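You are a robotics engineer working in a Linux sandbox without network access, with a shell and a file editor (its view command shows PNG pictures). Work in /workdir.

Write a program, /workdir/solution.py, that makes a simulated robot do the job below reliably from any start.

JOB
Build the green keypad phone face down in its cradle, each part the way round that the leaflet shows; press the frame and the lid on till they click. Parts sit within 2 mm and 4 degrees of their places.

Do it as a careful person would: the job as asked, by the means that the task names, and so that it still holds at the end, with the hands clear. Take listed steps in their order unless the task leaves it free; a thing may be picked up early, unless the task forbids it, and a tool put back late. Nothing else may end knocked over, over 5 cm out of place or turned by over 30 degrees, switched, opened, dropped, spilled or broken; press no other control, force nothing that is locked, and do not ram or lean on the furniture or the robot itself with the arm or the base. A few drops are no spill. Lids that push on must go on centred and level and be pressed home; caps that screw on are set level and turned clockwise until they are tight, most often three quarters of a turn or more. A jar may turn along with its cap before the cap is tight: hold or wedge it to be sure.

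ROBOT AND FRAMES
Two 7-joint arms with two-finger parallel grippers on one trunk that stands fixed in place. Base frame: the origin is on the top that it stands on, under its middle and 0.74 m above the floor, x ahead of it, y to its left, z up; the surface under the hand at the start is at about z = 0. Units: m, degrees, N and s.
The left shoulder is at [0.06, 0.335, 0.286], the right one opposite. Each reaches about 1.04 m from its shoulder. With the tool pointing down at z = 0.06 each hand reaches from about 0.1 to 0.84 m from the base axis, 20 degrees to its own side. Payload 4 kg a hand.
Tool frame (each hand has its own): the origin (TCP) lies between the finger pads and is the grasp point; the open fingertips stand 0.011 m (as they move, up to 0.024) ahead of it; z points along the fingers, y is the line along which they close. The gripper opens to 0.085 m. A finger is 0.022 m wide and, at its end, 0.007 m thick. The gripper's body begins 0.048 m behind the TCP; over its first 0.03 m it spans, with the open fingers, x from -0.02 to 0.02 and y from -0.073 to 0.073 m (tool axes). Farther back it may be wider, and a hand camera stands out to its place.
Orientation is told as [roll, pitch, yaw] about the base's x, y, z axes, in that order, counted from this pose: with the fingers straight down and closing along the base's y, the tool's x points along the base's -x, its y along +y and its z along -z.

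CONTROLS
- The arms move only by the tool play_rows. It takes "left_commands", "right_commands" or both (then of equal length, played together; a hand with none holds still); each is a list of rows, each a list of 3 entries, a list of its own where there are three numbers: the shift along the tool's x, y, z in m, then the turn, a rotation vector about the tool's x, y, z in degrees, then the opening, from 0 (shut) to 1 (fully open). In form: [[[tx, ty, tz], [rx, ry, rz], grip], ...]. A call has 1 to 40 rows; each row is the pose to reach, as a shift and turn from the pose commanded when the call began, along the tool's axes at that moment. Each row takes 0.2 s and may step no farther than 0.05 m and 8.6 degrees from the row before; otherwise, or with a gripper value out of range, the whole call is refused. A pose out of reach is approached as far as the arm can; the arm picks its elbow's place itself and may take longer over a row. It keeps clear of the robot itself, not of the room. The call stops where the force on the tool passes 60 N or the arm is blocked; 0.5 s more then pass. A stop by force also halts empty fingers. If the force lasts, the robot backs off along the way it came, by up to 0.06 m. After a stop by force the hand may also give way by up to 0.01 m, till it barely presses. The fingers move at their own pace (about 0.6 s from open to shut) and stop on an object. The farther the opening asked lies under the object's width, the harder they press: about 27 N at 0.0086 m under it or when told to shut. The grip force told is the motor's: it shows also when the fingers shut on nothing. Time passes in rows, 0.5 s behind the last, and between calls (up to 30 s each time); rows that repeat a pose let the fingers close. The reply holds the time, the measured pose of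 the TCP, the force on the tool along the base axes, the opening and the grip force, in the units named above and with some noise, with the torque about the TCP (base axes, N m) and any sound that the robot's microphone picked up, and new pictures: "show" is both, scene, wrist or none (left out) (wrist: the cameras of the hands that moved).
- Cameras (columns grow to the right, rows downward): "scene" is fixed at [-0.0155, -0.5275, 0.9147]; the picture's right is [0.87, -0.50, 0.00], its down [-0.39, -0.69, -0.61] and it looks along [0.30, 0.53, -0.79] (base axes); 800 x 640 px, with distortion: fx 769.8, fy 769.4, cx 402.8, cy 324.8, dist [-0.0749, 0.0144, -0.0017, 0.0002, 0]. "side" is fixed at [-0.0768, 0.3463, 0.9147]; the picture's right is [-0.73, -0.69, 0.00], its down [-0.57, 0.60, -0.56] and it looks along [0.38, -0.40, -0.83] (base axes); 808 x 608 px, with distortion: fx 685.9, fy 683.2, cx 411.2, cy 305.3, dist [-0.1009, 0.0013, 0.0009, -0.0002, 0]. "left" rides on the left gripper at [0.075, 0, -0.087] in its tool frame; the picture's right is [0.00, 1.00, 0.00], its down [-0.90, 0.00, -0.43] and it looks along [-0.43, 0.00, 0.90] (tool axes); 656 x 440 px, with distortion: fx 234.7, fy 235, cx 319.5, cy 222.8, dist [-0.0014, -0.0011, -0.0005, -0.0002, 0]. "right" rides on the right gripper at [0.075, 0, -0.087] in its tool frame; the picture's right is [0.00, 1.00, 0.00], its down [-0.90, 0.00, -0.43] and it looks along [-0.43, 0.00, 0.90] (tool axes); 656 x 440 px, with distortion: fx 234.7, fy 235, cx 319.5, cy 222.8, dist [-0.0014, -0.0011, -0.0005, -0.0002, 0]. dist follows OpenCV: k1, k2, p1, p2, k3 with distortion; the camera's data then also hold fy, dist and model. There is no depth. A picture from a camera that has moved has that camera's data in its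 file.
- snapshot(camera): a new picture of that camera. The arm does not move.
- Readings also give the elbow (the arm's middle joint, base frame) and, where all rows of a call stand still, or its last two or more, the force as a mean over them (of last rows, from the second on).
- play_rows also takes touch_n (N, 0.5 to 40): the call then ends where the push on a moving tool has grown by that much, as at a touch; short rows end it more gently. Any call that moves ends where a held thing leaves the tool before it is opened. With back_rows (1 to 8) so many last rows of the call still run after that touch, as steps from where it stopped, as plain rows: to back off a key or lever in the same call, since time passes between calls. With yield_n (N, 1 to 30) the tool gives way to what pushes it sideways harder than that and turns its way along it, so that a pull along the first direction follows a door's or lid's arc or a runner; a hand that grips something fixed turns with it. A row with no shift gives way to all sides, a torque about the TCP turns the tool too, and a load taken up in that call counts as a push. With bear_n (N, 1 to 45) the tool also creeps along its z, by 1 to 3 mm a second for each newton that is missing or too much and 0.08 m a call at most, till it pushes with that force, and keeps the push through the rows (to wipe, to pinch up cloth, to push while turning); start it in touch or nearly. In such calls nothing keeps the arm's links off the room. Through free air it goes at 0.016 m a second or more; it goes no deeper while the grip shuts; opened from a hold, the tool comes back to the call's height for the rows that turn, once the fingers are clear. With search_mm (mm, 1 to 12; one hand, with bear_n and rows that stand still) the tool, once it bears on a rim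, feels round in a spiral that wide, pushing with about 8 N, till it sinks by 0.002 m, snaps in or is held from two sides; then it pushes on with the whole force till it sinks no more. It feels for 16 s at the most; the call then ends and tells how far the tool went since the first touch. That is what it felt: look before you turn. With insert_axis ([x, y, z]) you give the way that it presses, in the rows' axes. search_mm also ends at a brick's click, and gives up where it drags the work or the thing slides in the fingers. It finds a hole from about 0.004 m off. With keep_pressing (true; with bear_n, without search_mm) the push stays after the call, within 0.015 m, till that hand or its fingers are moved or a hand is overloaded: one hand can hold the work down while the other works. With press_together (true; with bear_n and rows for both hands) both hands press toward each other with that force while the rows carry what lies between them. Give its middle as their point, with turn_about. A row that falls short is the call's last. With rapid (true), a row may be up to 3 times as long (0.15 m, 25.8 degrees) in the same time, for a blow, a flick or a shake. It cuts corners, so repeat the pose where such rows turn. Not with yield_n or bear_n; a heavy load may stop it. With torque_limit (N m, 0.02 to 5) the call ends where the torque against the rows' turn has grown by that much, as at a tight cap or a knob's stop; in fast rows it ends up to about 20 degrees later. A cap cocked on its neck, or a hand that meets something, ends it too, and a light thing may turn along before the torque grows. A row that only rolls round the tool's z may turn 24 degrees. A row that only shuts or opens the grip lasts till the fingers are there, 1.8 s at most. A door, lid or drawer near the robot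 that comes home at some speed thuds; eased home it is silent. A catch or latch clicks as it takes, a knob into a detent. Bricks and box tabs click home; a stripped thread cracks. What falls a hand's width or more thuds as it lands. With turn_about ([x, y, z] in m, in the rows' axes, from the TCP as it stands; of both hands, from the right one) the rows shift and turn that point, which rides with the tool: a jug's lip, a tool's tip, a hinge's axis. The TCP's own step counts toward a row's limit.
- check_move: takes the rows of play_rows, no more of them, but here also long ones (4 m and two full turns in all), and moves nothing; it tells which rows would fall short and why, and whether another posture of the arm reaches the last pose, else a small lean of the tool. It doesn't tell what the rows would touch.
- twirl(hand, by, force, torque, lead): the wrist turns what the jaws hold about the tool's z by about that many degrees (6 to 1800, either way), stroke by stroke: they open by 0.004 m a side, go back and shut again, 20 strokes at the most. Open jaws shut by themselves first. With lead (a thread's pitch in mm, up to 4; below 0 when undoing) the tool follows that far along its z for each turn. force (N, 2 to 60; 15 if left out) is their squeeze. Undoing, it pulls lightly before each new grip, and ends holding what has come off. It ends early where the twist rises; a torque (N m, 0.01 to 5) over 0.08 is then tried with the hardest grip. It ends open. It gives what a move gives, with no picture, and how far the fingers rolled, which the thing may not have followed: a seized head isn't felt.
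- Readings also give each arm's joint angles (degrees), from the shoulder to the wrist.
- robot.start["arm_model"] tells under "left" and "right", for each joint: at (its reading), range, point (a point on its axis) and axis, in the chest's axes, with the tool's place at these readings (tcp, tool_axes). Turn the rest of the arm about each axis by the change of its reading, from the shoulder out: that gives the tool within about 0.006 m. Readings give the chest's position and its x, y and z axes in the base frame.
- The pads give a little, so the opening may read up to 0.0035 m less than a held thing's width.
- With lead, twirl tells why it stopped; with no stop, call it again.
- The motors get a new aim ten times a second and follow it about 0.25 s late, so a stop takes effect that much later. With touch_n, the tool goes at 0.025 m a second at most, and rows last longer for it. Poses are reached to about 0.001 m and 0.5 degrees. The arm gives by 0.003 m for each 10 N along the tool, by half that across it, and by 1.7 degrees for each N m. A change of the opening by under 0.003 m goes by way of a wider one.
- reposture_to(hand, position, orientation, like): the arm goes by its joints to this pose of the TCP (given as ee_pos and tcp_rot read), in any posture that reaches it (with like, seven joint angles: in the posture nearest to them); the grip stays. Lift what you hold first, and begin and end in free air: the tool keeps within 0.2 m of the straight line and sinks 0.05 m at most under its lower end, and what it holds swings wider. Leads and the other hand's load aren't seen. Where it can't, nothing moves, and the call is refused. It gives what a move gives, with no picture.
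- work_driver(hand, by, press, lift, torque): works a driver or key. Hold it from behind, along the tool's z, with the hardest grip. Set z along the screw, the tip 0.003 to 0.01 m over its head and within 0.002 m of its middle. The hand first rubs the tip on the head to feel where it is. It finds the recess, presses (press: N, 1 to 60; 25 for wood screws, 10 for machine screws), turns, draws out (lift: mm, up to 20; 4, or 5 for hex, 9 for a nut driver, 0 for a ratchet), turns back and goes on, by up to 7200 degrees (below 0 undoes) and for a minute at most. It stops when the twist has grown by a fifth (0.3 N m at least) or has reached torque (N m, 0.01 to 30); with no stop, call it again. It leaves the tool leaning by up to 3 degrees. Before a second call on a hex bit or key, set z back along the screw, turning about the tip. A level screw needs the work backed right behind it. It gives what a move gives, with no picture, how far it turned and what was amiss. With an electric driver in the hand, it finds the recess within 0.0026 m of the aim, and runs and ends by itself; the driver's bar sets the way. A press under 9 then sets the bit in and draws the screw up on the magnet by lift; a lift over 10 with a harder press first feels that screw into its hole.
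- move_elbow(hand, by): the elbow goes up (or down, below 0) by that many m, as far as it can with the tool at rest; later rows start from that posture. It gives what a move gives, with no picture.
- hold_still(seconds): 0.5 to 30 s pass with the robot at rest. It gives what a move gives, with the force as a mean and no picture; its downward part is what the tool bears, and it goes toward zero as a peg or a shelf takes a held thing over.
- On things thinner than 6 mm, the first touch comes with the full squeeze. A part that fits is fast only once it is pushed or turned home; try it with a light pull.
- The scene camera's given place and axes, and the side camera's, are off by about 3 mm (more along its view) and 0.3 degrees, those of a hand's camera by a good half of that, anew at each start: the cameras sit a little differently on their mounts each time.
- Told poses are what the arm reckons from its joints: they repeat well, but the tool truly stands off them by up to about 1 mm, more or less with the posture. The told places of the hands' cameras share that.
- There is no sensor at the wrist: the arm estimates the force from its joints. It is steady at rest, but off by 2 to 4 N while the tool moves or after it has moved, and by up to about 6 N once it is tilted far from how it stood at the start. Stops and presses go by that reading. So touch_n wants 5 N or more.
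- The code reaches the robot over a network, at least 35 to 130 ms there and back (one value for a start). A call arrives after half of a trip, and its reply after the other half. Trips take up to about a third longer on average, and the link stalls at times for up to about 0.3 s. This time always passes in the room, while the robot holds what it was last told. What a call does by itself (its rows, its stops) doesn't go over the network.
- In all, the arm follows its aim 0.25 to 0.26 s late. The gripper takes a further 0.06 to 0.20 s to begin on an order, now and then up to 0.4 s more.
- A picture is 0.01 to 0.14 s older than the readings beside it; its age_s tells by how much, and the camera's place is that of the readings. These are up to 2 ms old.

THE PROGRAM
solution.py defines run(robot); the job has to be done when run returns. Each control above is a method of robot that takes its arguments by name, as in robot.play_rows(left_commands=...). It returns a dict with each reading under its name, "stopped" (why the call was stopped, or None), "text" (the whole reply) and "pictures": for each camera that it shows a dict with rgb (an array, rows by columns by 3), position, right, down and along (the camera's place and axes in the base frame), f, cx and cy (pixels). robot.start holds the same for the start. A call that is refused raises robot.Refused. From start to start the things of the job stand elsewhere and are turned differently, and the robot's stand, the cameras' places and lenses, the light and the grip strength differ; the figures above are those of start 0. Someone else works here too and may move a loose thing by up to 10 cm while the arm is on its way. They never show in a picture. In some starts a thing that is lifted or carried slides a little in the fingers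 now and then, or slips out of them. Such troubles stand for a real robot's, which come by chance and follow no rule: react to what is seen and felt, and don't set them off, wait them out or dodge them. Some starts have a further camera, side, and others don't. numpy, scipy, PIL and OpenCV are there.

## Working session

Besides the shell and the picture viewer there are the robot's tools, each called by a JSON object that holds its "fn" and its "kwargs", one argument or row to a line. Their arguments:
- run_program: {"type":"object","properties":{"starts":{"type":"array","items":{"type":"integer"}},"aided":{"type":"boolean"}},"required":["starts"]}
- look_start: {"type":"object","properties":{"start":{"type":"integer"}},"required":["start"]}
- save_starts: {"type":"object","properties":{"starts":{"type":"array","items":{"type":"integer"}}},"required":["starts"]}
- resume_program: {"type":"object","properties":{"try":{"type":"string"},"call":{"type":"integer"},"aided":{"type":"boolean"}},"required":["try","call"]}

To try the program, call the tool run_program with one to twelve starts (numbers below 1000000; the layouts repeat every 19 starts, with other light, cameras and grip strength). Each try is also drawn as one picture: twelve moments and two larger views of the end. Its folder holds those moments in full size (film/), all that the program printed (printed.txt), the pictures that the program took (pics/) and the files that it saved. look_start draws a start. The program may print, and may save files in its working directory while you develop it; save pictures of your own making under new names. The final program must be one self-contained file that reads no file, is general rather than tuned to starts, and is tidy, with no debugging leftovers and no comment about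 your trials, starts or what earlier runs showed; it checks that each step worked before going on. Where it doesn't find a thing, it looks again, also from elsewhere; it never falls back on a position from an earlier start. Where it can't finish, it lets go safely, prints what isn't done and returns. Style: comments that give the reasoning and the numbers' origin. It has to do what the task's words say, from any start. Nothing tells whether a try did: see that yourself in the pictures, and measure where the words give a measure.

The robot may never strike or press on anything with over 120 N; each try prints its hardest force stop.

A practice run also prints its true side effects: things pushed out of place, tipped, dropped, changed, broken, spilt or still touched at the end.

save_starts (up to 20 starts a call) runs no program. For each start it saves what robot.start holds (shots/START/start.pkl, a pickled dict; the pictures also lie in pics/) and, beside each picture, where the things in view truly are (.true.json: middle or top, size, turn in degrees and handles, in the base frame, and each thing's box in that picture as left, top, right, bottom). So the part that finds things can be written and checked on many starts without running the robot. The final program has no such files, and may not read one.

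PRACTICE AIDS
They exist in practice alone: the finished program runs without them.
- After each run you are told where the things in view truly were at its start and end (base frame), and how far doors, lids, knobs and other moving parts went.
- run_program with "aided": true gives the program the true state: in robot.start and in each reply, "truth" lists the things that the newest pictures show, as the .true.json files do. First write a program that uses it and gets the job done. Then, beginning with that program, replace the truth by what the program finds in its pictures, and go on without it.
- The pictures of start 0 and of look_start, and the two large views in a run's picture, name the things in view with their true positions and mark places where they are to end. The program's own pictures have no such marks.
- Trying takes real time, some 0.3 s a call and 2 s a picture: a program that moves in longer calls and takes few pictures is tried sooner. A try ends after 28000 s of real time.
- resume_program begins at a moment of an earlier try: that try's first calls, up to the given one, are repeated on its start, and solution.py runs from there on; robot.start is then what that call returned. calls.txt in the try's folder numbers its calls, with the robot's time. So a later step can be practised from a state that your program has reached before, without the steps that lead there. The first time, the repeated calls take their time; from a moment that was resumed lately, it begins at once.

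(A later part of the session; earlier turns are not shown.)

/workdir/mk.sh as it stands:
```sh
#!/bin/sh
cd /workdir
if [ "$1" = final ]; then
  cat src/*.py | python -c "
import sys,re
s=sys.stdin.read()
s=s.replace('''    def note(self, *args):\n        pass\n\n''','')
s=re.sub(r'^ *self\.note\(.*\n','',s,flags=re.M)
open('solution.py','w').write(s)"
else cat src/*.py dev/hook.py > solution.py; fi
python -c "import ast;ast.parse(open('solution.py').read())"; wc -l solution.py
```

```bash
cd /workdir; cat dev/x_drop.py
```

```text
# ---- experiment: drop every part once on its way
_place=Job.place; _install=Job.install; _done=set(); _rng=[None]
def _p(job,step,held):
    arm=job.arm
    if _rng[0] is None: _rng[0]=np.random.default_rng(int(abs(_rob.start['left_joint angles'][0])*10+abs(_rob.start['right_joint angles'][3])*1000))
    g=_rng[0]
    if step.part not in _done and DROP(step):
        _done.add(step.part)
        over=shift(z=step.rim+10)@job.seat(step)@np.linalg.inv(held)
        poses=next(job.room.routes(arm.side,arm.aim,over,arm.joints[6]*OUTWARD[arm.side],arm.width,apply(held,step.part.rim)))[0]; k=int(g.integers(max(1,len(poses)//4),len(poses)))
        arm.play(poses[:k])
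        if step.part.small:
            p=shift(z=8)@arm.aim@turn(y=-g.uniform(20,45))
            if job.room.margin(arm.side,p)>0: arm.move(p)
        arm.set_opening(arm.width+5); arm.look()
        job.note('drop',step.part,[],arm.pose@held,0,0)
        raise Trouble('dropped '+step.part.name)
    _place(job,step,held)
def _i(job,step):
    try: _install(job,step)
    except Trouble as t:
        print('GAVE UP',t)
        if step.part in (SHELL,FRAME): raise
Job.place=_p; Job.install=_i
DROP=lambda step:True
```

```bash
cd /workdir; ./mk.sh; cat dev/x_drop.py >> solution.py; rm -rf runs/02[0-7]*
```

```text
1720 solution.py
```

{"fn": "run_program", "kwargs": {
  "starts": [500,501,502,503,504],
  "aided": true
}}

```text
start 500: the program ran to its end; ended at 1386 s after 1247 calls; force stops 0; side effects: none; picture: runs/042_start500/film.png
truly, at the start (base frame, m): front shell middle [0.319, 0.282, 0.019], turned -103.0 degrees; rubber keypad middle [0.197, 0.309, 0.017], turned -103.0 degrees; small display middle [0.176, 0.217, 0.017], turned -103.0 degrees; earpiece middle [0.225, -0.059, 0.017], turned -97.0 degrees; logic board middle [0.298, 0.19, 0.017], turned -103.0 degrees; round loudspeaker middle [0.269, -0.064, 0.018], turned -97.0 degrees; square camera middle [0.263, -0.12, 0.018], turned -97.0 degrees; vibration motor middle [0.218, -0.114, 0.018], turned -97.0 degrees; slim battery middle [0.252, 0.0, 0.018], turned -97.0 degrees; middle frame middle [0.207, -0.293, 0.006], turned -83.0 degrees; battery lid middle [0.387, -0.177, 0.012], turned 17.0 degrees; keypad phone leaflet middle [0.597, 0.148, 0.133], turned -82.0 degrees; rear parts board middle [0.325, -0.067, 0.008], turned -97.0 degrees; camera leaflet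 middle [0.609, 0.7, 0.133], turned -90.0 degrees; red scrap tray middle [0.31, 0.545, 0.011], turned -90.0 degrees; front parts board middle [0.264, 0.245, 0.008], turned -103.0 degrees
truly, at the end (base frame, m): front shell middle [0.35, 0.08, 0.016], turned -90.0 degrees; small display middle [0.372, 0.079, 0.015], turned -90.0 degrees; earpiece middle [0.405, 0.08, 0.015], turned -90.0 degrees; logic board middle [0.351, 0.08, 0.019], turned -90.0 degrees; round loudspeaker middle [0.376, 0.087, 0.026], turned -99.0 degrees; square camera middle [0.4, 0.08, 0.027], turned -90.0 degrees; vibration motor middle [0.376, 0.065, 0.026], turned -90.0 degrees; slim battery middle [0.328, 0.079, 0.027], turned -90.0 degrees; middle frame middle [0.35, 0.08, 0.022], turned -90.0 degrees; battery lid middle [0.35, 0.08, 0.028], turned -90.0 degrees; rear parts board middle [0.325, -0.067, 0.008], turned -97.0 degrees; black rubber pad middle [0.14, -0.615, 0.018], turned -90.0 degrees; front parts board middle [0.264, 0.245, 0.008], turned -103.0 degrees; pink phone body middle [0.24, -0.615, 0.019], turned -90.0 degrees; phone parts board middle [0.24, -0.615, 0.008], turned -90.0 degrees; press base middle [0.315, -0.82, 0.035], turned -90.0 degrees
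Trying again: dropped front shell.
Trying again: dropped earpiece.
Trying again: dropped display.
Trying again: dropped keypad.
Trying again: dropped logic board.
Trying again: dropped middle frame.
Trying again: dropped vibration motor.
Trying again: dropped square camera.
Trying again: dropped loudspeaker.
Trying again: the part has slipped out of the fingers.
Trying again: dropped lid.
The phone is built; the frame and the lid have clicked.
calls 1247 t 1386.1 MB 336

start 501: the program ran to its end; ended at 1610 s after 1435 calls; force stops 0; side effects: none; picture: runs/042_start501/film.png
truly, at the start (base frame, m): front shell middle [0.391, 0.248, 0.019], turned -114.0 degrees; rubber keypad middle [0.276, 0.298, 0.017], turned -114.0 degrees; small display middle [0.238, 0.212, 0.017], turned -114.0 degrees; earpiece middle [0.192, -0.23, 0.017], turned -76.0 degrees; logic board middle [0.353, 0.162, 0.017], turned -114.0 degrees; round loudspeaker middle [0.235, -0.219, 0.018], turned -76.0 degrees; square camera middle [0.249, -0.274, 0.018], turned -76.0 degrees; vibration motor middle [0.206, -0.285, 0.018], turned -76.0 degrees; slim battery middle [0.196, -0.165, 0.018], turned -76.0 degrees; middle frame middle [0.168, 0.01, 0.006], turned -68.0 degrees; battery lid middle [0.328, -0.344, 0.009], turned 49.0 degrees; keypad phone leaflet middle [0.596, -0.039, 0.133], turned -88.0 degrees; rear parts board middle [0.288, -0.202, 0.008], turned -76.0 degrees; front parts board middle [0.33, 0.223, 0.008], turned -114.0 degrees
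truly, at the end (base frame, m): front shell middle [0.35, 0.03, 0.016], turned -90.0 degrees; rubber keypad middle [0.32, 0.03, 0.015], turned -90.0 degrees; small display middle [0.372, 0.03, 0.015], turned -90.0 degrees; logic board middle [0.35, 0.03, 0.019], turned -90.0 degrees; round loudspeaker middle [0.376, 0.038, 0.026], turned -85.0 degrees; square camera middle [0.4, 0.03, 0.027], turned -90.0 degrees; vibration motor middle [0.376, 0.015, 0.026], turned -90.0 degrees; middle frame middle [0.35, 0.03, 0.022], turned -90.0 degrees; battery lid middle [0.35, 0.03, 0.028], turned -90.0 degrees; black rubber pad middle [0.14, -0.665, 0.018], turned -90.0 degrees; pink phone body middle [0.24, -0.665, 0.019], turned -90.0 degrees; phone parts board middle [0.24, -0.665, 0.008], turned -90.0 degrees; front parts board middle [0.33, 0.223, 0.008], turned -114.0 degrees; white phone screen middle [0.34, -0.665, 0.016], turned -90.0 degrees; rear parts board middle [0.288, -0.202, 0.008], turned -76.0 degrees; press base middle [0.315, -0.87, 0.035], turned -90.0 degrees
Trying again: dropped front shell.
Trying again: the fingers met something on the way down to the front shell.
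Trying again: the fingers closed to 51.5 mm on the front shell.
The front shell leaves no room for the fingers.
Trying again: the fingers met something on the way down to the front shell.
Trying again: the fingers closed to 51.1 mm on the front shell.
The front shell leaves no room for the fingers.
Trying again: the fingers met something on the way down to the front shell.
Trying again: dropped earpiece.
Trying again: dropped display.
Trying again: the fingers closed to 45.4 mm on the display.
Trying again: the fingers met something on the way down to the display.
The display leaves no room for the fingers.
Trying again: dropped keypad.
Trying again: the part has slipped out of the fingers.
Trying again: dropped middle frame.
Trying again: dropped vibration motor.
Trying again: dropped square camera.
Trying again: dropped loudspeaker.
Trying again: dropped battery.
Trying again: dropped lid.
The phone is built; the frame and the lid have clicked.
calls 1435 t 1610.1 MB 353

start 502: the program ran to its end; ended at 2333 s after 2063 calls; force stops 0; side effects: none; picture: runs/042_start502/film.png
truly, at the start (base frame, m): front shell middle [0.395, 0.286, 0.019], turned -82.0 degrees; rubber keypad middle [0.271, 0.269, 0.017], turned -82.0 degrees; small display middle [0.284, 0.176, 0.017], turned -82.0 degrees; earpiece middle [0.249, -0.16, 0.017], turned -69.0 degrees; logic board middle [0.408, 0.193, 0.017], turned -82.0 degrees; round loudspeaker middle [0.292, -0.144, 0.018], turned -69.0 degrees; square camera middle [0.311, -0.197, 0.018], turned -69.0 degrees; vibration motor middle [0.269, -0.213, 0.018], turned -69.0 degrees; slim battery middle [0.246, -0.095, 0.018], turned -69.0 degrees; middle frame middle [0.125, 0.076, 0.006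], turned -12.0 degrees; battery lid middle [0.439, -0.154, 0.012], turned -149.0 degrees; rear parts board middle [0.342, -0.121, 0.008], turned -69.0 degrees; front parts board middle [0.357, 0.233, 0.008], turned -82.0 degrees; keypad phone leaflet middle [0.624, 0.081, 0.133], turned -90.0 degrees; red scrap tray middle [0.31, 0.545, 0.011], turned -90.0 degrees
truly, at the end (base frame, m): front shell middle [0.35, 0.08, 0.016], turned -90.0 degrees; rubber keypad middle [0.321, 0.08, 0.015], turned -90.0 degrees; small display middle [0.372, 0.081, 0.015], turned -90.0 degrees; logic board middle [0.35, 0.08, 0.022], turned -90.0 degrees; round loudspeaker middle [0.292, -0.144, 0.018], turned -69.0 degrees; square camera middle [0.311, -0.197, 0.018], turned -69.0 degrees; vibration motor middle [0.269, -0.213, 0.018], turned -69.0 degrees; slim battery middle [0.246, -0.095, 0.018], turned -69.0 degrees; middle frame middle [0.35, 0.08, 0.025], turned -90.0 degrees; battery lid middle [0.439, -0.154, 0.012], turned -149.0 degrees; black rubber pad middle [0.14, -0.615, 0.018], turned -90.0 degrees; pink phone body middle [0.24, -0.615, 0.019], turned -90.0 degrees; phone parts board middle [0.24, -0.615, 0.008], turned -90.0 degrees; orange phone cover middle [0.35, 0.7, 0.031], turned -90.0 degrees; press base middle [0.315, -0.82, 0.035], turned -90.0 degrees; camera rest middle [0.3, 0.84, 0.008], turned -90.0 degrees
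Trying again: dropped front shell.
Trying again: dropped earpiece.
Trying again: the part has slipped out of the fingers.
Trying again: the fingers closed to 6.1 mm on the earpiece.
Trying again: the fingers closed to 5.5 mm on the earpiece.
Trying again: the fingers closed to 6.7 mm on the earpiece.
Trying again: the fingers met something on the way down to the earpiece.
Trying again: the fingers met something on the way down to the earpiece.
Trying again: the fingers met something on the way down to the earpiece.
Trying again: the fingers closed to 6.1 mm on the earpiece.
Trying again: the fingers closed to 6.7 mm on the earpiece.
GAVE UP the earpiece could not be put in
Trying again: dropped display.
Trying again: the part has slipped out of the fingers.
Trying again: dropped keypad.
Trying again: dropped logic board.
Trying again: the logic board did not go home.
Trying again: the logic board did not go home.
Trying again: the logic board did not go home.
Trying again: the logic board did not go home.
Trying again: the logic board did not go home.
Trying again: the logic board did not go home.
Trying again: the logic board did not go home.
Trying again: the logic board did not go home.
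Trying again: the logic board did not go home.
GAVE UP the logic board could not be put in
Trying again: dropped middle frame.
Trying again: the left hand did not get to its pose (the arm fell short).
Trying again: the left hand did not get to its pose (the arm fell short).
Trying again: the right hand did not get to its pose (the arm fell short).
Trying again: the right hand did not get to its pose (the arm fell short).
Trying again: the right hand did not get to its pose (the arm fell short).
Trying again: the right hand did not get to its pose (the arm fell short).
Trying again: the right hand did not get to its pose (the arm fell short).
Trying again: the right hand did not get to its pose (the arm fell short).
Trying again: the left hand did not get to its pose (the arm fell short).
GAVE UP the middle frame could not be put in
Not done: the middle frame could not be put in. Not in place: earpiece, logic board, middle frame, vibration motor, square camera, loudspeaker, battery, lid
calls 2063 t 2332.6 MB 375

start 503: the program ran to its end; ended at 3229 s after 2844 calls; force stops 0; side effects: none; picture: runs/042_start503/film.png
truly, at the start (base frame, m): front shell middle [0.398, 0.185, 0.019], turned -94.0 degrees; rubber keypad middle [0.273, 0.195, 0.017], turned -94.0 degrees; small display middle [0.266, 0.101, 0.017], turned -94.0 degrees; earpiece middle [0.212, -0.303, 0.017], turned -89.0 degrees; logic board middle [0.391, 0.092, 0.017], turned -94.0 degrees; round loudspeaker middle [0.257, -0.302, 0.018], turned -89.0 degrees; square camera middle [0.258, -0.358, 0.018], turned -89.0 degrees; vibration motor middle [0.213, -0.359, 0.018], turned -89.0 degrees; slim battery middle [0.231, -0.24, 0.018], turned -89.0 degrees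; middle frame middle [0.356, -0.249, 0.014], turned -89.0 degrees; battery lid middle [0.349, -0.386, 0.012], turned -178.0 degrees; keypad phone leaflet middle [0.598, -0.068, 0.133], turned -89.0 degrees; front parts board middle [0.35, 0.142, 0.008], turned -94.0 degrees; rear parts board middle [0.312, -0.297, 0.008], turned -89.0 degrees; red scrap tray middle [0.31, 0.395, 0.011], turned -90.0 degrees
truly, at the end (base frame, m): front shell middle [0.35, -0.07, 0.016], turned -90.0 degrees; rubber keypad middle [0.32, -0.07, 0.015], turned -90.0 degrees; small display middle [0.371, -0.07, 0.015], turned -90.0 degrees; earpiece middle [0.405, -0.07, 0.015], turned -90.0 degrees; logic board middle [0.35, -0.07, 0.019], turned -90.0 degrees; round loudspeaker middle [0.376, -0.062, 0.026], turned -84.0 degrees; square camera middle [0.4, -0.07, 0.027], turned 0.0 degrees; vibration motor middle [0.376, -0.085, 0.026], turned 90.0 degrees; slim battery middle [0.328, -0.071, 0.027], turned -90.0 degrees; middle frame middle [0.35, -0.07, 0.022], turned -90.0 degrees; battery lid middle [0.35, -0.07, 0.028], turned -90.0 degrees; black rubber pad middle [0.14, -0.765, 0.018], turned -90.0 degrees; pink phone body middle [0.24, -0.765, 0.019], turned -90.0 degrees; phone parts board middle [0.24, -0.765, 0.008], turned -90.0 degrees; front parts board middle [0.35, 0.142, 0.008], turned -94.0 degrees; rear parts board middle [0.312, -0.297, 0.008], turned -89.0 degrees
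Trying again: dropped front shell.
Trying again: the fingers closed to 51.3 mm on the front shell.
Trying again: the fingers closed to 51.3 mm on the front shell.
The front shell leaves no room for the fingers.
Trying again: dropped earpiece.
Trying again: dropped display.
Trying again: dropped keypad.
Trying again: dropped logic board.
Trying again: dropped middle frame.
Trying again: dropped vibration motor.
The vibration motor does not lie face up.
The vibration motor does not lie face up.
The vibration motor does not lie face up.
Trying again: the left hand did not get to its pose (the arm fell short).
The vibration motor does not lie face up.
The vibration motor does not lie face up.
The vibration motor does not lie face up.
The vibration motor does not lie face up.
The vibration motor does not lie face up.
Trying again: dropped square camera.
The square camera does not lie face up.
Trying again: the square camera is not to be found.
Trying again: the square camera is not to be found.
Trying again: the square camera is not to be found.
Trying again: the square camera is not to be found.
The square camera does not lie face up.
The square camera does not lie face up.
Trying again: the square camera is not to be found.
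The square camera does not lie face up.
Trying again: the left hand did not get to its pose (the arm fell short).
While letting go, the left hand did not get to its pose (the arm fell short).
The square camera does not lie face up.
Trying again: dropped loudspeaker.
Trying again: dropped battery.
Trying again: dropped lid.
The phone is built; the frame and the lid have clicked.
calls 2844 t 3229.1 MB 517

start 504: the program ran to its end; ended at 4925 s after 3869 calls; force stops 0; side effects: none; picture: runs/042_start504/film.png
truly, at the start (base frame, m): front shell middle [0.331, 0.34, 0.019], turned -98.0 degrees; rubber keypad middle [0.207, 0.358, 0.017], turned -98.0 degrees; small display middle [0.193, 0.265, 0.017], turned -98.0 degrees; earpiece middle [0.19, -0.109, 0.017], turned -99.0 degrees; logic board middle [0.317, 0.247, 0.017], turned -98.0 degrees; round loudspeaker middle [0.234, -0.116, 0.018], turned -99.0 degrees; square camera middle [0.225, -0.171, 0.018], turned -99.0 degrees; vibration motor middle [0.181, -0.164, 0.018], turned -99.0 degrees; slim battery middle [0.22, -0.051, 0.018], turned -99.0 degrees; middle frame middle [0.192, 0.088, 0.006], turned 1.0 degrees; battery lid middle [0.321, -0.27, 0.009], turned 131.0 degrees; keypad phone leaflet middle [0.561, 0.029, 0.133], turned -87.0 degrees; rear parts board middle [0.289, -0.121, 0.008], turned -99.0 degrees; front parts board middle [0.279, 0.3, 0.008], turned -98.0 degrees; red scrap tray middle [0.31, 0.545, 0.011], turned -90.0 degrees; camera leaflet middle [0.609, 0.7, 0.133], turned -90.0 degrees
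truly, at the end (base frame, m): front shell middle [0.35, 0.08, 0.016], turned -90.0 degrees; rubber keypad middle [0.321, 0.079, 0.015], turned -89.0 degrees; small display middle [0.381, 0.08, 0.018], turned -82.0 degrees; earpiece middle [0.383, 0.068, 0.015], turned -103.0 degrees; logic board middle [0.35, 0.079, 0.021], turned -90.0 degrees; round loudspeaker middle [0.234, -0.116, 0.018], turned -99.0 degrees; square camera middle [0.225, -0.171, 0.018], turned -99.0 degrees; vibration motor middle [0.181, -0.164, 0.018], turned -99.0 degrees; slim battery middle [0.22, -0.051, 0.018], turned -99.0 degrees; middle frame middle [0.351, 0.079, 0.024], turned -90.0 degrees; battery lid middle [0.321, -0.27, 0.009], turned 131.0 degrees; black rubber pad middle [0.14, -0.615, 0.018], turned -90.0 degrees; pink phone body middle [0.24, -0.615, 0.019], turned -90.0 degrees; phone parts board middle [0.24, -0.615, 0.008], turned -90.0 degrees; orange phone cover middle [0.35, 0.7, 0.031], turned -90.0 degrees; press base middle [0.315, -0.82, 0.035], turned -90.0 degrees
ingers.
Trying again: dropped earpiece.
Trying again: the earpiece is not to be found.
Trying again: the earpiece is not to be found.
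Trying again: the earpiece is not to be found.
Trying again: the earpiece is not to be found.
Trying again: the earpiece is not to be found.
Trying again: the earpiece is not to be found.
Trying again: the fingers met something on the way down to the earpiece.
Trying again: the earpiece is not to be found.
Trying again: the earpiece is not to be found.
GAVE UP the earpiece could not be put in
Trying again: dropped display.
Trying again: the display did not go home.
Trying again: the fingers closed to 33.2 mm on the display.
Trying again: the display did not go home.
Trying again: the display did not go home.
Trying again: the display did not go home.
Trying again: the display did not go home.
Trying again: the display did not go home.
Trying again: the display did not go home.
Trying again: the display did not go home.
GAVE UP the display could not be put in
Trying again: dropped keypad.
Trying again: dropped logic board.
Trying again: the logic board did not go home.
Trying again: the fingers closed to 22.9 mm on the logic board.
Trying again: the logic board did not go home.
Trying again: the logic board did not go home.
Trying again: the logic board did not go home.
Trying again: the logic board did not go home.
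Trying again: the logic board did not go home.
Trying again: the logic board did not go home.
Trying again: the logic board did not go home.
GAVE UP the logic board could not be put in
Trying again: dropped middle frame.
Trying again: the left hand did not get to its pose (the arm fell short).
Trying again: the left hand did not get to its pose (the arm fell short).
Trying again: the right hand did not get to its pose (the arm fell short).
Trying again: the right hand did not get to its pose (the arm fell short).
Trying again: the right hand did not get to its pose (the arm fell short).
Trying again: the right hand did not get to its pose (the arm fell short).
Trying again: the right hand did not get to its pose (the arm fell short).
Trying again: the right hand did not get to its pose (the arm fell short).
Trying again: the left hand did not get to its pose (the arm fell short).
GAVE UP the middle frame could not be put in
Not done: the middle frame could not be put in. Not in place: earpiece, display, logic board, middle frame, vibration motor, square camera, loudspeaker, battery, lid
calls 3869 t 4925.0 MB 586
```

```bash
cd /workdir; ./mk.sh final; rm -rf src_v5; cp -r src src_v5
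```

```text
1661 solution.py
```

{"fn": "run_program", "kwargs": {
  "starts": [600,601,602,603,604,605]
}}

```text
start 600: the program ran to its end; ended at 1320 s after 1125 calls; force stops 0; side effects: none; picture: runs/043_start600/film.png
truly, at the start (base frame, m): front shell middle [0.292, 0.315, 0.019], turned -70.0 degrees; rubber keypad middle [0.175, 0.273, 0.017], turned -70.0 degrees; small display middle [0.207, 0.184, 0.017], turned -70.0 degrees; earpiece middle [0.25, -0.109, 0.017], turned -90.0 degrees; logic board middle [0.324, 0.227, 0.017], turned -70.0 degrees; round loudspeaker middle [0.295, -0.109, 0.018], turned -90.0 degrees; square camera middle [0.295, -0.165, 0.018], turned -90.0 degrees; vibration motor middle [0.25, -0.165, 0.018], turned -90.0 degrees; slim battery middle [0.27, -0.047, 0.018], turned -90.0 degrees; middle frame middle [0.426, -0.073, 0.014], turned -80.0 degrees; battery lid middle [0.089, -0.181, 0.004], turned -2.0 degrees; rear parts board middle [0.35, -0.105, 0.008], turned -90.0 degrees; keypad phone leaflet middle [0.616, 0.091, 0.133], turned -91.0 degrees; front parts board middle [0.266, 0.256, 0.008], turned -70.0 degrees; red scrap tray middle [0.31, 0.545, 0.011], turned -90.0 degrees
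truly, at the end (base frame, m): front shell middle [0.35, 0.08, 0.016], turned -90.0 degrees; rubber keypad middle [0.321, 0.079, 0.015], turned -90.0 degrees; small display middle [0.372, 0.08, 0.015], turned -90.0 degrees; earpiece middle [0.405, 0.079, 0.015], turned -90.0 degrees; logic board middle [0.351, 0.079, 0.019], turned -90.0 degrees; round loudspeaker middle [0.376, 0.088, 0.026], turned -91.0 degrees; square camera middle [0.401, 0.079, 0.027], turned -90.0 degrees; vibration motor middle [0.377, 0.065, 0.026], turned -90.0 degrees; slim battery middle [0.329, 0.08, 0.027], turned -90.0 degrees; middle frame middle [0.35, 0.08, 0.022], turned -90.0 degrees; battery lid middle [0.35, 0.08, 0.028], turned -90.0 degrees; black rubber pad middle [0.14, -0.615, 0.018], turned -90.0 degrees; front parts board middle [0.266, 0.256, 0.008], turned -70.0 degrees; pink phone body middle [0.24, -0.615, 0.019], turned -90.0 degrees; rear parts board middle [0.35, -0.105, 0.008], turned -90.0 degrees; phone parts board middle [0.24, -0.615, 0.008], turned -90.0 degrees
Trying again: the part has slipped out of the fingers.
Trying again: the part has slipped out of the fingers.
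The vibration motor does not lie face up.
The vibration motor does not lie face up.
The vibration motor does not lie face up.
Trying again: the vibration motor is not to be found.
The vibration motor does not lie face up.
The vibration motor does not lie face up.
The phone is built; the frame and the lid have clicked.

start 601: the program ran to its end; ended at 824 s after 661 calls; force stops 0; side effects: none; picture: runs/043_start601/film.png
truly, at the start (base frame, m): front shell middle [0.267, 0.133, 0.019], turned -77.0 degrees; rubber keypad middle [0.145, 0.105, 0.017], turned -77.0 degrees; small display middle [0.165, 0.014, 0.017], turned -77.0 degrees; earpiece middle [0.166, -0.309, 0.017], turned -97.0 degrees; logic board middle [0.287, 0.041, 0.017], turned -77.0 degrees; round loudspeaker middle [0.211, -0.314, 0.018], turned -97.0 degrees; square camera middle [0.205, -0.37, 0.018], turned -97.0 degrees; vibration motor middle [0.16, -0.365, 0.018], turned -97.0 degrees; slim battery middle [0.193, -0.25, 0.018], turned -97.0 degrees; middle frame middle [0.123, -0.454, 0.01], turned -40.0 degrees; battery lid middle [0.284, -0.457, 0.009], turned -154.0 degrees; front parts board middle [0.233, 0.077, 0.008], turned -77.0 degrees; keypad phone leaflet middle [0.55, -0.222, 0.133], turned -99.0 degrees; white phone screen middle [0.34, -0.815, 0.016], turned -90.0 degrees; rear parts board middle [0.266, -0.316, 0.008], turned -97.0 degrees; pink phone body middle [0.24, -0.815, 0.019], turned -90.0 degrees
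truly, at the end (base frame, m): front shell middle [0.35, -0.12, 0.016], turned -90.0 degrees; rubber keypad middle [0.32, -0.121, 0.015], turned -90.0 degrees; small display middle [0.372, -0.121, 0.015], turned -90.0 degrees; earpiece middle [0.405, -0.12, 0.015], turned 89.0 degrees; logic board middle [0.35, -0.121, 0.019], turned -90.0 degrees; round loudspeaker middle [0.376, -0.112, 0.026], turned -96.0 degrees; square camera middle [0.4, -0.12, 0.027], turned -90.0 degrees; vibration motor middle [0.377, -0.136, 0.026], turned -90.0 degrees; slim battery middle [0.328, -0.121, 0.027], turned -90.0 degrees; middle frame middle [0.35, -0.12, 0.022], turned -90.0 degrees; battery lid middle [0.35, -0.12, 0.028], turned -90.0 degrees; rear parts board middle [0.266, -0.316, 0.008], turned -97.0 degrees; front parts board middle [0.233, 0.077, 0.008], turned -77.0 degrees; camera rest middle [0.3, 0.64, 0.008], turned -90.0 degrees; keypad phone leaflet middle [0.551, -0.225, 0.133], turned -100.0 degrees; orange phone cover middle [0.35, 0.5, 0.031], turned -90.0 degrees
Trying again: the left hand did not get to its pose (the arm fell short).
The phone is built; the frame and the lid have clicked.

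start 602: the program ran to its end; ended at 713 s after 667 calls; force stops 0; side effects: none; picture: runs/043_start602/film.png
truly, at the start (base frame, m): front shell middle [0.375, 0.274, 0.019], turned -88.0 degrees; rubber keypad middle [0.25, 0.27, 0.017], turned -88.0 degrees; small display middle [0.254, 0.176, 0.017], turned -88.0 degrees; earpiece middle [0.244, -0.11, 0.017], turned -101.0 degrees; logic board middle [0.379, 0.18, 0.017], turned -88.0 degrees; round loudspeaker middle [0.288, -0.119, 0.018], turned -101.0 degrees; square camera middle [0.277, -0.174, 0.018], turned -101.0 degrees; vibration motor middle [0.233, -0.165, 0.018], turned -101.0 degrees; slim battery middle [0.276, -0.053, 0.018], turned -101.0 degrees; middle frame middle [0.292, -0.365, 0.006], turned 99.0 degrees; battery lid middle [0.464, -0.109, 0.01], turned -6.0 degrees; keypad phone leaflet middle [0.621, 0.007, 0.133], turned -90.0 degrees; rear parts board middle [0.343, -0.125, 0.008], turned -101.0 degrees; front parts board middle [0.332, 0.226, 0.008], turned -88.0 degrees; red scrap tray middle [0.31, 0.495, 0.011], turned -90.0 degrees; camera leaflet middle [0.609, 0.65, 0.133], turned -90.0 degrees
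truly, at the end (base frame, m): front shell middle [0.35, 0.03, 0.016], turned -90.0 degrees; rubber keypad middle [0.321, 0.029, 0.015], turned -90.0 degrees; small display middle [0.372, 0.03, 0.015], turned -90.0 degrees; earpiece middle [0.406, 0.03, 0.015], turned -90.0 degrees; logic board middle [0.351, 0.03, 0.019], turned -90.0 degrees; round loudspeaker middle [0.376, 0.038, 0.026], turned -102.0 degrees; square camera middle [0.4, 0.03, 0.027], turned -90.0 degrees; vibration motor middle [0.377, 0.015, 0.026], turned -90.0 degrees; slim battery middle [0.329, 0.029, 0.027], turned -90.0 degrees; middle frame middle [0.35, 0.03, 0.022], turned -90.0 degrees; battery lid middle [0.35, 0.03, 0.028], turned -90.0 degrees; black rubber pad middle [0.14, -0.665, 0.018], turned -90.0 degrees; pink phone body middle [0.24, -0.665, 0.019], turned -90.0 degrees; rear parts board middle [0.343, -0.125, 0.008], turned -101.0 degrees; phone parts board middle [0.24, -0.665, 0.008], turned -90.0 degrees; front parts board middle [0.332, 0.226, 0.008], turned -88.0 degrees
Trying again: the part has slipped out of the fingers.
Trying again: the part has slipped out of the fingers.
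The phone is built; the frame and the lid have clicked.

start 603: the program ran to its end; ended at 662 s after 603 calls; force stops 0; side effects: none; picture: runs/043_start603/film.png
truly, at the start (base frame, m): front shell middle [0.293, 0.279, 0.019], turned -75.0 degrees; rubber keypad middle [0.172, 0.246, 0.017], turned -75.0 degrees; small display middle [0.197, 0.156, 0.017], turned -75.0 degrees; earpiece middle [0.256, -0.069, 0.017], turned -126.0 degrees; logic board middle [0.317, 0.188, 0.017], turned -75.0 degrees; round loudspeaker middle [0.292, -0.095, 0.018], turned -126.0 degrees; square camera middle [0.26, -0.141, 0.018], turned -126.0 degrees; vibration motor middle [0.223, -0.115, 0.018], turned -126.0 degrees; slim battery middle [0.308, -0.03, 0.018], turned -126.0 degrees; middle frame middle [0.183, -0.239, 0.006], turned 51.0 degrees; battery lid middle [0.387, -0.149, 0.012], turned 34.0 degrees; keypad phone leaflet middle [0.612, 0.046, 0.133], turned -91.0 degrees; rear parts board middle [0.339, -0.124, 0.008], turned -126.0 degrees; front parts board middle [0.262, 0.222, 0.008], turned -75.0 degrees
truly, at the end (base frame, m): front shell middle [0.35, 0.08, 0.016], turned -90.0 degrees; rubber keypad middle [0.321, 0.079, 0.015], turned -90.0 degrees; small display middle [0.372, 0.08, 0.015], turned -90.0 degrees; earpiece middle [0.405, 0.08, 0.015], turned -89.0 degrees; logic board middle [0.351, 0.08, 0.019], turned -90.0 degrees; round loudspeaker middle [0.376, 0.088, 0.026], turned -126.0 degrees; square camera middle [0.401, 0.079, 0.027], turned -90.0 degrees; vibration motor middle [0.377, 0.064, 0.026], turned -90.0 degrees; slim battery middle [0.328, 0.079, 0.027], turned -90.0 degrees; middle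 frame middle [0.35, 0.08, 0.022], turned -90.0 degrees; battery lid middle [0.35, 0.08, 0.028], turned -90.0 degrees; front parts board middle [0.262, 0.222, 0.008], turned -75.0 degrees; black rubber pad middle [0.14, -0.615, 0.018], turned -90.0 degrees; pink phone body middle [0.24, -0.615, 0.019], turned -90.0 degrees; phone parts board middle [0.24, -0.615, 0.008], turned -90.0 degrees; rear parts board middle [0.339, -0.124, 0.008], turned -126.0 degrees
The phone is built; the frame and the lid have clicked.

start 604: the program ran to its end; ended at 750 s after 668 calls; force stops 0; side effects: none; picture: runs/043_start604/film.png
truly, at the start (base frame, m): front shell middle [0.353, 0.148, 0.019], turned -86.0 degrees; rubber keypad middle [0.228, 0.14, 0.017], turned -86.0 degrees; small display middle [0.234, 0.046, 0.017], turned -86.0 degrees; earpiece middle [0.246, -0.319, 0.017], turned -105.0 degrees; logic board middle [0.359, 0.054, 0.017], turned -86.0 degrees; round loudspeaker middle [0.29, -0.331, 0.018], turned -105.0 degrees; square camera middle [0.275, -0.385, 0.018], turned -105.0 degrees; vibration motor middle [0.232, -0.373, 0.018], turned -105.0 degrees; slim battery middle [0.281, -0.264, 0.018], turned -105.0 degrees; middle frame middle [0.168, -0.447, 0.006], turned 58.0 degrees; battery lid middle [0.219, -0.137, 0.004], turned -1.0 degrees; rear parts board middle [0.344, -0.341, 0.008], turned -105.0 degrees; keypad phone leaflet middle [0.598, -0.125, 0.133], turned -90.0 degrees; front parts board middle [0.311, 0.098, 0.008], turned -86.0 degrees
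truly, at the end (base frame, m): front shell middle [0.35, -0.12, 0.016], turned -90.0 degrees; rubber keypad middle [0.32, -0.12, 0.015], turned -90.0 degrees; small display middle [0.372, -0.12, 0.015], turned -90.0 degrees; earpiece middle [0.405, -0.12, 0.015], turned -90.0 degrees; logic board middle [0.35, -0.12, 0.019], turned -90.0 degrees; round loudspeaker middle [0.377, -0.112, 0.026], turned -106.0 degrees; square camera middle [0.401, -0.12, 0.027], turned -91.0 degrees; vibration motor middle [0.376, -0.135, 0.026], turned -90.0 degrees; slim battery middle [0.329, -0.119, 0.027], turned -90.0 degrees; middle frame middle [0.35, -0.12, 0.022], turned -90.0 degrees; battery lid middle [0.35, -0.12, 0.028], turned -91.0 degrees; keypad phone leaflet middle [0.598, -0.125, 0.133], turned -90.0 degrees; black rubber pad middle [0.14, -0.815, 0.018], turned -90.0 degrees; pink phone body middle [0.24, -0.815, 0.019], turned -90.0 degrees; phone parts board middle [0.24, -0.815, 0.008], turned -90.0 degrees; rear parts board middle [0.344, -0.341, 0.008], turned -105.0 degrees
Trying again: the cradle does not show clearly.
Trying again: the fingers closed to 37.2 mm on the display.
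The phone is built; the frame and the lid have clicked.

start 605: the program ran to its end; ended at 582 s after 564 calls; force stops 0; side effects: none; picture: runs/043_start605/film.png
truly, at the start (base frame, m): front shell middle [0.356, 0.241, 0.019], turned -103.0 degrees; rubber keypad middle [0.235, 0.269, 0.017], turned -103.0 degrees; small display middle [0.213, 0.177, 0.017], turned -103.0 degrees; earpiece middle [0.2, -0.183, 0.017], turned -100.0 degrees; logic board middle [0.335, 0.149, 0.017], turned -103.0 degrees; round loudspeaker middle [0.244, -0.191, 0.018], turned -100.0 degrees; square camera middle [0.235, -0.246, 0.018], turned -100.0 degrees; vibration motor middle [0.191, -0.238, 0.018], turned -100.0 degrees; slim battery middle [0.23, -0.125, 0.018], turned -100.0 degrees; middle frame middle [0.366, -0.148, 0.014], turned -71.0 degrees; battery lid middle [0.336, -0.345, 0.009], turned -64.0 degrees; keypad phone leaflet middle [0.563, 0.072, 0.133], turned -92.0 degrees; rear parts board middle [0.299, -0.196, 0.008], turned -100.0 degrees; front parts board middle [0.302, 0.205, 0.008], turned -103.0 degrees
truly, at the end (base frame, m): front shell middle [0.3, 0.03, 0.016], turned -90.0 degrees; rubber keypad middle [0.27, 0.03, 0.015], turned -90.0 degrees; small display middle [0.321, 0.03, 0.015], turned -90.0 degrees; earpiece middle [0.355, 0.029, 0.015], turned -92.0 degrees; logic board middle [0.3, 0.03, 0.019], turned -90.0 degrees; round loudspeaker middle [0.326, 0.038, 0.026], turned -100.0 degrees; square camera middle [0.35, 0.03, 0.027], turned -90.0 degrees; vibration motor middle [0.326, 0.015, 0.026], turned -89.0 degrees; slim battery middle [0.278, 0.03, 0.027], turned -91.0 degrees; middle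 frame middle [0.3, 0.03, 0.022], turned -90.0 degrees; battery lid middle [0.3, 0.03, 0.028], turned -90.0 degrees; camera rest middle [0.25, 0.79, 0.008], turned -90.0 degrees; front parts board middle [0.302, 0.205, 0.008], turned -103.0 degrees; orange phone cover middle [0.3, 0.65, 0.031], turned -90.0 degrees; rear parts board middle [0.299, -0.196, 0.008], turned -100.0 degrees; red scrap tray middle [0.26, 0.495, 0.011], turned -90.0 degrees
The phone is built; the frame and the lid have clicked.
```

```bash
cd /workdir; python dev/rep.py 042_start502 earpiece | cut -c1-150 | head -70
```

```text
== 042_start502
30 l survey  rpiece 0.06 0.00 [-0.8 2.7 0.0 0.0 0.0 9.0] z 15-18 t0
81 r survey  rpiece 0.06 0.00 [-0.8 2.7 0.0 0.0 0.0 9.0] z 15-18 t0
156 l measure rpiece 0.10 1.00 [-0.7 0.1 0.6 0.0 0.0 -0.5] z 15-18 t0
160 l last    rpiece 0.00 1.00 [0.8 0.1 0.5 -0.0 -0.1 -0.5] z 15-18 t0
162 l ground  rpiece -7.69 0.00 [0.8 0.1 0.5 -0.0 -0.1 -0.5] z 15-18 t0
167 l closed  rpiece 9.30 15.10 [0.3 0.1 -0.2 -0.0 -0.2 -0.5] z 15-19 t0
169 l held    rpiece 0.00 1.00 [0.1 0.2 1.1 -0.1 -0.2 -0.6] z 38-42 t0 in tool [-0.2 -0.1 23.5]
173 l drop    rpiece 0.00 0.00 [9.3 -0.3 44.1 -1.3 37.6 3.4] z 8-11 t0
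173 l trouble rpiece 0.00 0.00 [-23.7 -0.6 62.6 -4.4 142.4 1.7] z 8-11 t0
207 r survey  rpiece 0.00 0.00 [3.1 -0.3 7.0 0.0 0.0 -8.5] z 8-11 t0
213 r measure rpiece 0.05 1.00 [2.2 -0.3 1.5 0.0 -0.1 -0.8] z 8-11 t0
217 r last    rpiece 0.00 1.00 [1.8 -0.3 1.5 -0.0 -0.2 -0.3] z 8-11 t0
219 r ground  rpiece -1.34 0.00 [1.8 -0.3 1.5 -0.0 -0.2 -0.3] z 8-11 t0
224 r closed  rpiece 9.30 15.00 [0.9 -0.2 -0.9 -0.0 -0.2 1.0] z 9-12 t1
226 r held    rpiece 0.00 1.00 [0.9 0.1 1.0 0.3 -0.2 0.7] z 38-42 t1 in tool [-0.1 0.0 24.0]
228 r trouble rpiece 0.00 0.00 [-6.9 4.6 36.6 -20.6 -178.4 -0.4] z 14-21 t25
266 l survey  rpiece 0.00 0.00 [0.5 3.0 -6.0 0.0 0.0 -5.5] z 14-21 t25
273 l measure rpiece 0.06 0.85 [-0.8 0.9 3.5 -0.1 -0.0 -2.5] z 14-21 t25
278 l last    rpiece 0.00 0.74 [1.0 -0.5 3.5 0.1 0.0 -2.9] z 14-21 t25
280 l ground  rpiece -1.12 0.00 [1.0 -0.5 3.5 0.1 0.0 -2.9] z 14-21 t25
284 l closed  rpiece 6.10 0.40 [1.2 0.5 3.5 0.1 0.0 -0.9] z 14-21 t26
284 l trouble rpiece 0.00 0.00 [-0.9 -0.8 27.9 -1.6 -180.0 0.8] z 14-21 t26
292 l measure rpiece 0.08 0.71 [-0.1 -0.0 3.0 -0.1 -0.0 -2.1] z 13-21 t26
296 l last    rpiece 0.00 0.60 [0.2 0.3 3.1 0.1 -0.0 -1.7] z 13-21 t26
298 l ground  rpiece 0.54 0.00 [0.2 0.3 3.1 0.1 -0.0 -1.7] z 13-21 t26
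303 l closed  rpiece 5.50 1.10 [0.2 0.3 3.1 0.1 -0.0 -0.7] z 13-21 t30
303 l trouble rpiece 0.00 0.00 [-7.1 -1.1 28.6 -1.1 -180.0 0.5] z 13-21 t30
311 l measure rpiece 0.06 0.64 [-1.4 -0.1 3.5 -0.1 -0.0 -1.0] z 13-21 t26
317 l last    rpiece 0.00 0.69 [1.2 0.0 3.5 0.1 0.0 -0.4] z 13-21 t26
319 l ground  rpiece 0.01 0.00 [1.2 0.0 3.5 0.1 0.0 -0.4] z 13-21 t26
324 l closed  rpiece 6.70 2.80 [1.4 1.0 2.5 0.1 0.0 -0.4] z 14-23 t43
324 l trouble rpiece 0.00 0.00 [5.7 -0.8 29.3 0.2 179.9 -0.3] z 14-23 t43
335 l measure rpiece 0.12 0.62 [0.1 -0.7 1.1 -0.0 -0.1 0.0] z 14-21 t23
339 l last    rpiece 0.00 0.57 [-0.2 -0.9 1.2 0.0 0.1 0.2] z 14-21 t23
341 l ground  rpiece 4.96 0.00 [-0.2 -0.9 2.2 0.0 0.1 0.2] z 13-21 t26
341 l trouble rpiece 0.00 0.00 [-0.5 -1.0 31.1 -126.8 -127.5 0.0] z 13-21 t26
350 l measure rpiece 0.16 0.50 [0.2 -0.4 2.3 -0.0 -0.0 14.6] z 13-21 t26
350 l measure rpiece 0.13 0.57 [0.3 0.2 -0.2 -0.0 -0.0 -2.0] z 13-21 t26
356 l measure rpiece 0.13 0.57 [0.1 -1.6 2.8 -0.0 0.0 -0.4] z 13-21 t26
362 l last    rpiece 0.00 0.60 [-0.1 1.8 2.8 0.0 -0.0 -0.5] z 13-21 t26
364 l ground  rpiece 4.18 0.00 [-0.1 1.8 2.8 0.0 -0.0 0.5] z 13-21 t26
364 l trouble rpiece 0.00 0.00 [-0.9 8.0 30.9 -126.6 -127.9 0.1] z 13-21 t26
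372 l measure rpiece 0.14 0.60 [0.4 -0.3 1.6 -0.0 -0.0 -0.3] z 13-21 t26
376 l last    rpiece 0.00 0.62 [-0.2 0.5 1.6 0.0 0.0 -0.2] z 13-21 t26
378 l ground  rpiece 5.30 0.00 [-0.2 0.5 1.6 0.0 0.0 -0.2] z 13-21 t26
378 l trouble rpiece 0.00 0.00 [1.0 6.1 30.9 -126.5 127.6 -0.2] z 13-21 t26
388 l measure rpiece 0.06 0.89 [-1.2 0.3 4.1 -0.2 -0.0 -1.2] z 13-21 t26
392 l last    rpiece 0.00 0.60 [1.4 -0.0 4.2 0.2 0.0 -1.0] z 13-21 t26
394 l ground  rpiece -0.92 0.00 [1.4 -0.0 4.2 0.2 0.0 -1.0] z 13-21 t26
400 l closed  rpiece 6.10 0.00 [1.4 0.0 4.2 0.2 0.0 0.0] z 13-24 t57
400 l trouble rpiece 0.00 0.00 [-1.4 -0.2 28.2 -0.2 179.9 -0.5] z 13-24 t57
408 l measure rpiece 0.11 0.40 [-0.4 -0.6 2.8 -0.0 0.1 -0.8] z 13-22 t42
408 l measure rpiece 0.12 0.57 [-1.4 -0.6 4.0 -0.0 -0.0 -1.1] z 13-22 t42
414 l measure rpiece 0.13 0.73 [0.0 -0.1 2.3 -0.0 -0.0 -8.6] z 13-22 t42
418 l last    rpiece 0.00 0.52 [-0.1 0.1 2.3 0.0 0.0 -8.0] z 13-22 t42
420 l ground  rpiece 0.89 0.00 [-0.1 0.1 2.3 0.0 0.0 -8.0] z 13-22 t45
424 l closed  rpiece 6.70 2.90 [-0.1 2.1 1.3 0.0 0.0 1.0] z 14-23 t90
424 l trouble rpiece 0.00 0.00 [0.5 0.8 27.7 -2.0 179.9 0.8] z 14-23 t90
479 r survey  rpiece 0.28 0.00 [-263.4 92.5 1.0 0.0 0.0 -82.5] z 14-23 t90
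530 l survey  rpiece 0.21 0.00 [-263.6 93.7 1.0 0.0 0.0 -37.5] z 14-23 t90
639 l survey  rpiece 0.30 0.00 [-269.3 90.0 1.0 0.0 0.0 -37.5] z 14-23 t90
744 r survey  rpiece 0.26 0.00 [-102.1 -37.5 1.0 0.0 0.0 82.5] z 14-23 t90
1512 l survey  rpiece 0.27 0.00 [-262.8 93.7 1.0 0.0 0.0 -37.5] z 14-23 t90
```

```bash
cd /workdir && ls && wc -l solution.py && python dev/lint.py solution.py && md5sum solution.py && diff -r src src_v5 && echo same && cat mk.sh
```

```text
dev
mk.sh
out
pics
runs
shots
solution.py
src
src_v1
src_v2
src_v3
src_v4
src_v5
start0
1661 solution.py
unused box angles
shadows disc u
shadows disc v
unused uppermost point
unused paint_maps points
unused paint_maps shown
unused match_edges used
unused fit edges
unused genexpr index
unused misses pose
unused find_mount outward
unused routes extra
unused walls width
unused walls tips
unused walls top
unused walls turned
unused walls middle
unused handles_at pose
unused finger_points half
unused finger_points tip
shadows spread_for u
shadows spread_for v
unused __init__ robot
unused things but
unused lookalikes covered
unused lookalikes paint
unused search_table levels
unused search_table taken
unused seek doubt
unused clear_of things
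unused ways_out top
unused outline allowed
shadows touch_top u
unused touch_top top
unused global run
unused def run
attrs not defined set()
9272c52afccf2cab74bea1a63b8d9765  solution.py
same
#!/bin/sh
cd /workdir
if [ "$1" = final ]; then
  cat src/*.py | python -c "
import sys,re
s=sys.stdin.read()
s=s.replace('''    def note(self, *args):\n        pass\n\n''','')
s=re.sub(r'^ *self\.note\(.*\n','',s,flags=re.M)
open('solution.py','w').write(s)"
else cat src/*.py dev/hook.py > solution.py; fi
python -c "import ast;ast.parse(open('solution.py').read())"; wc -l solution.py
```

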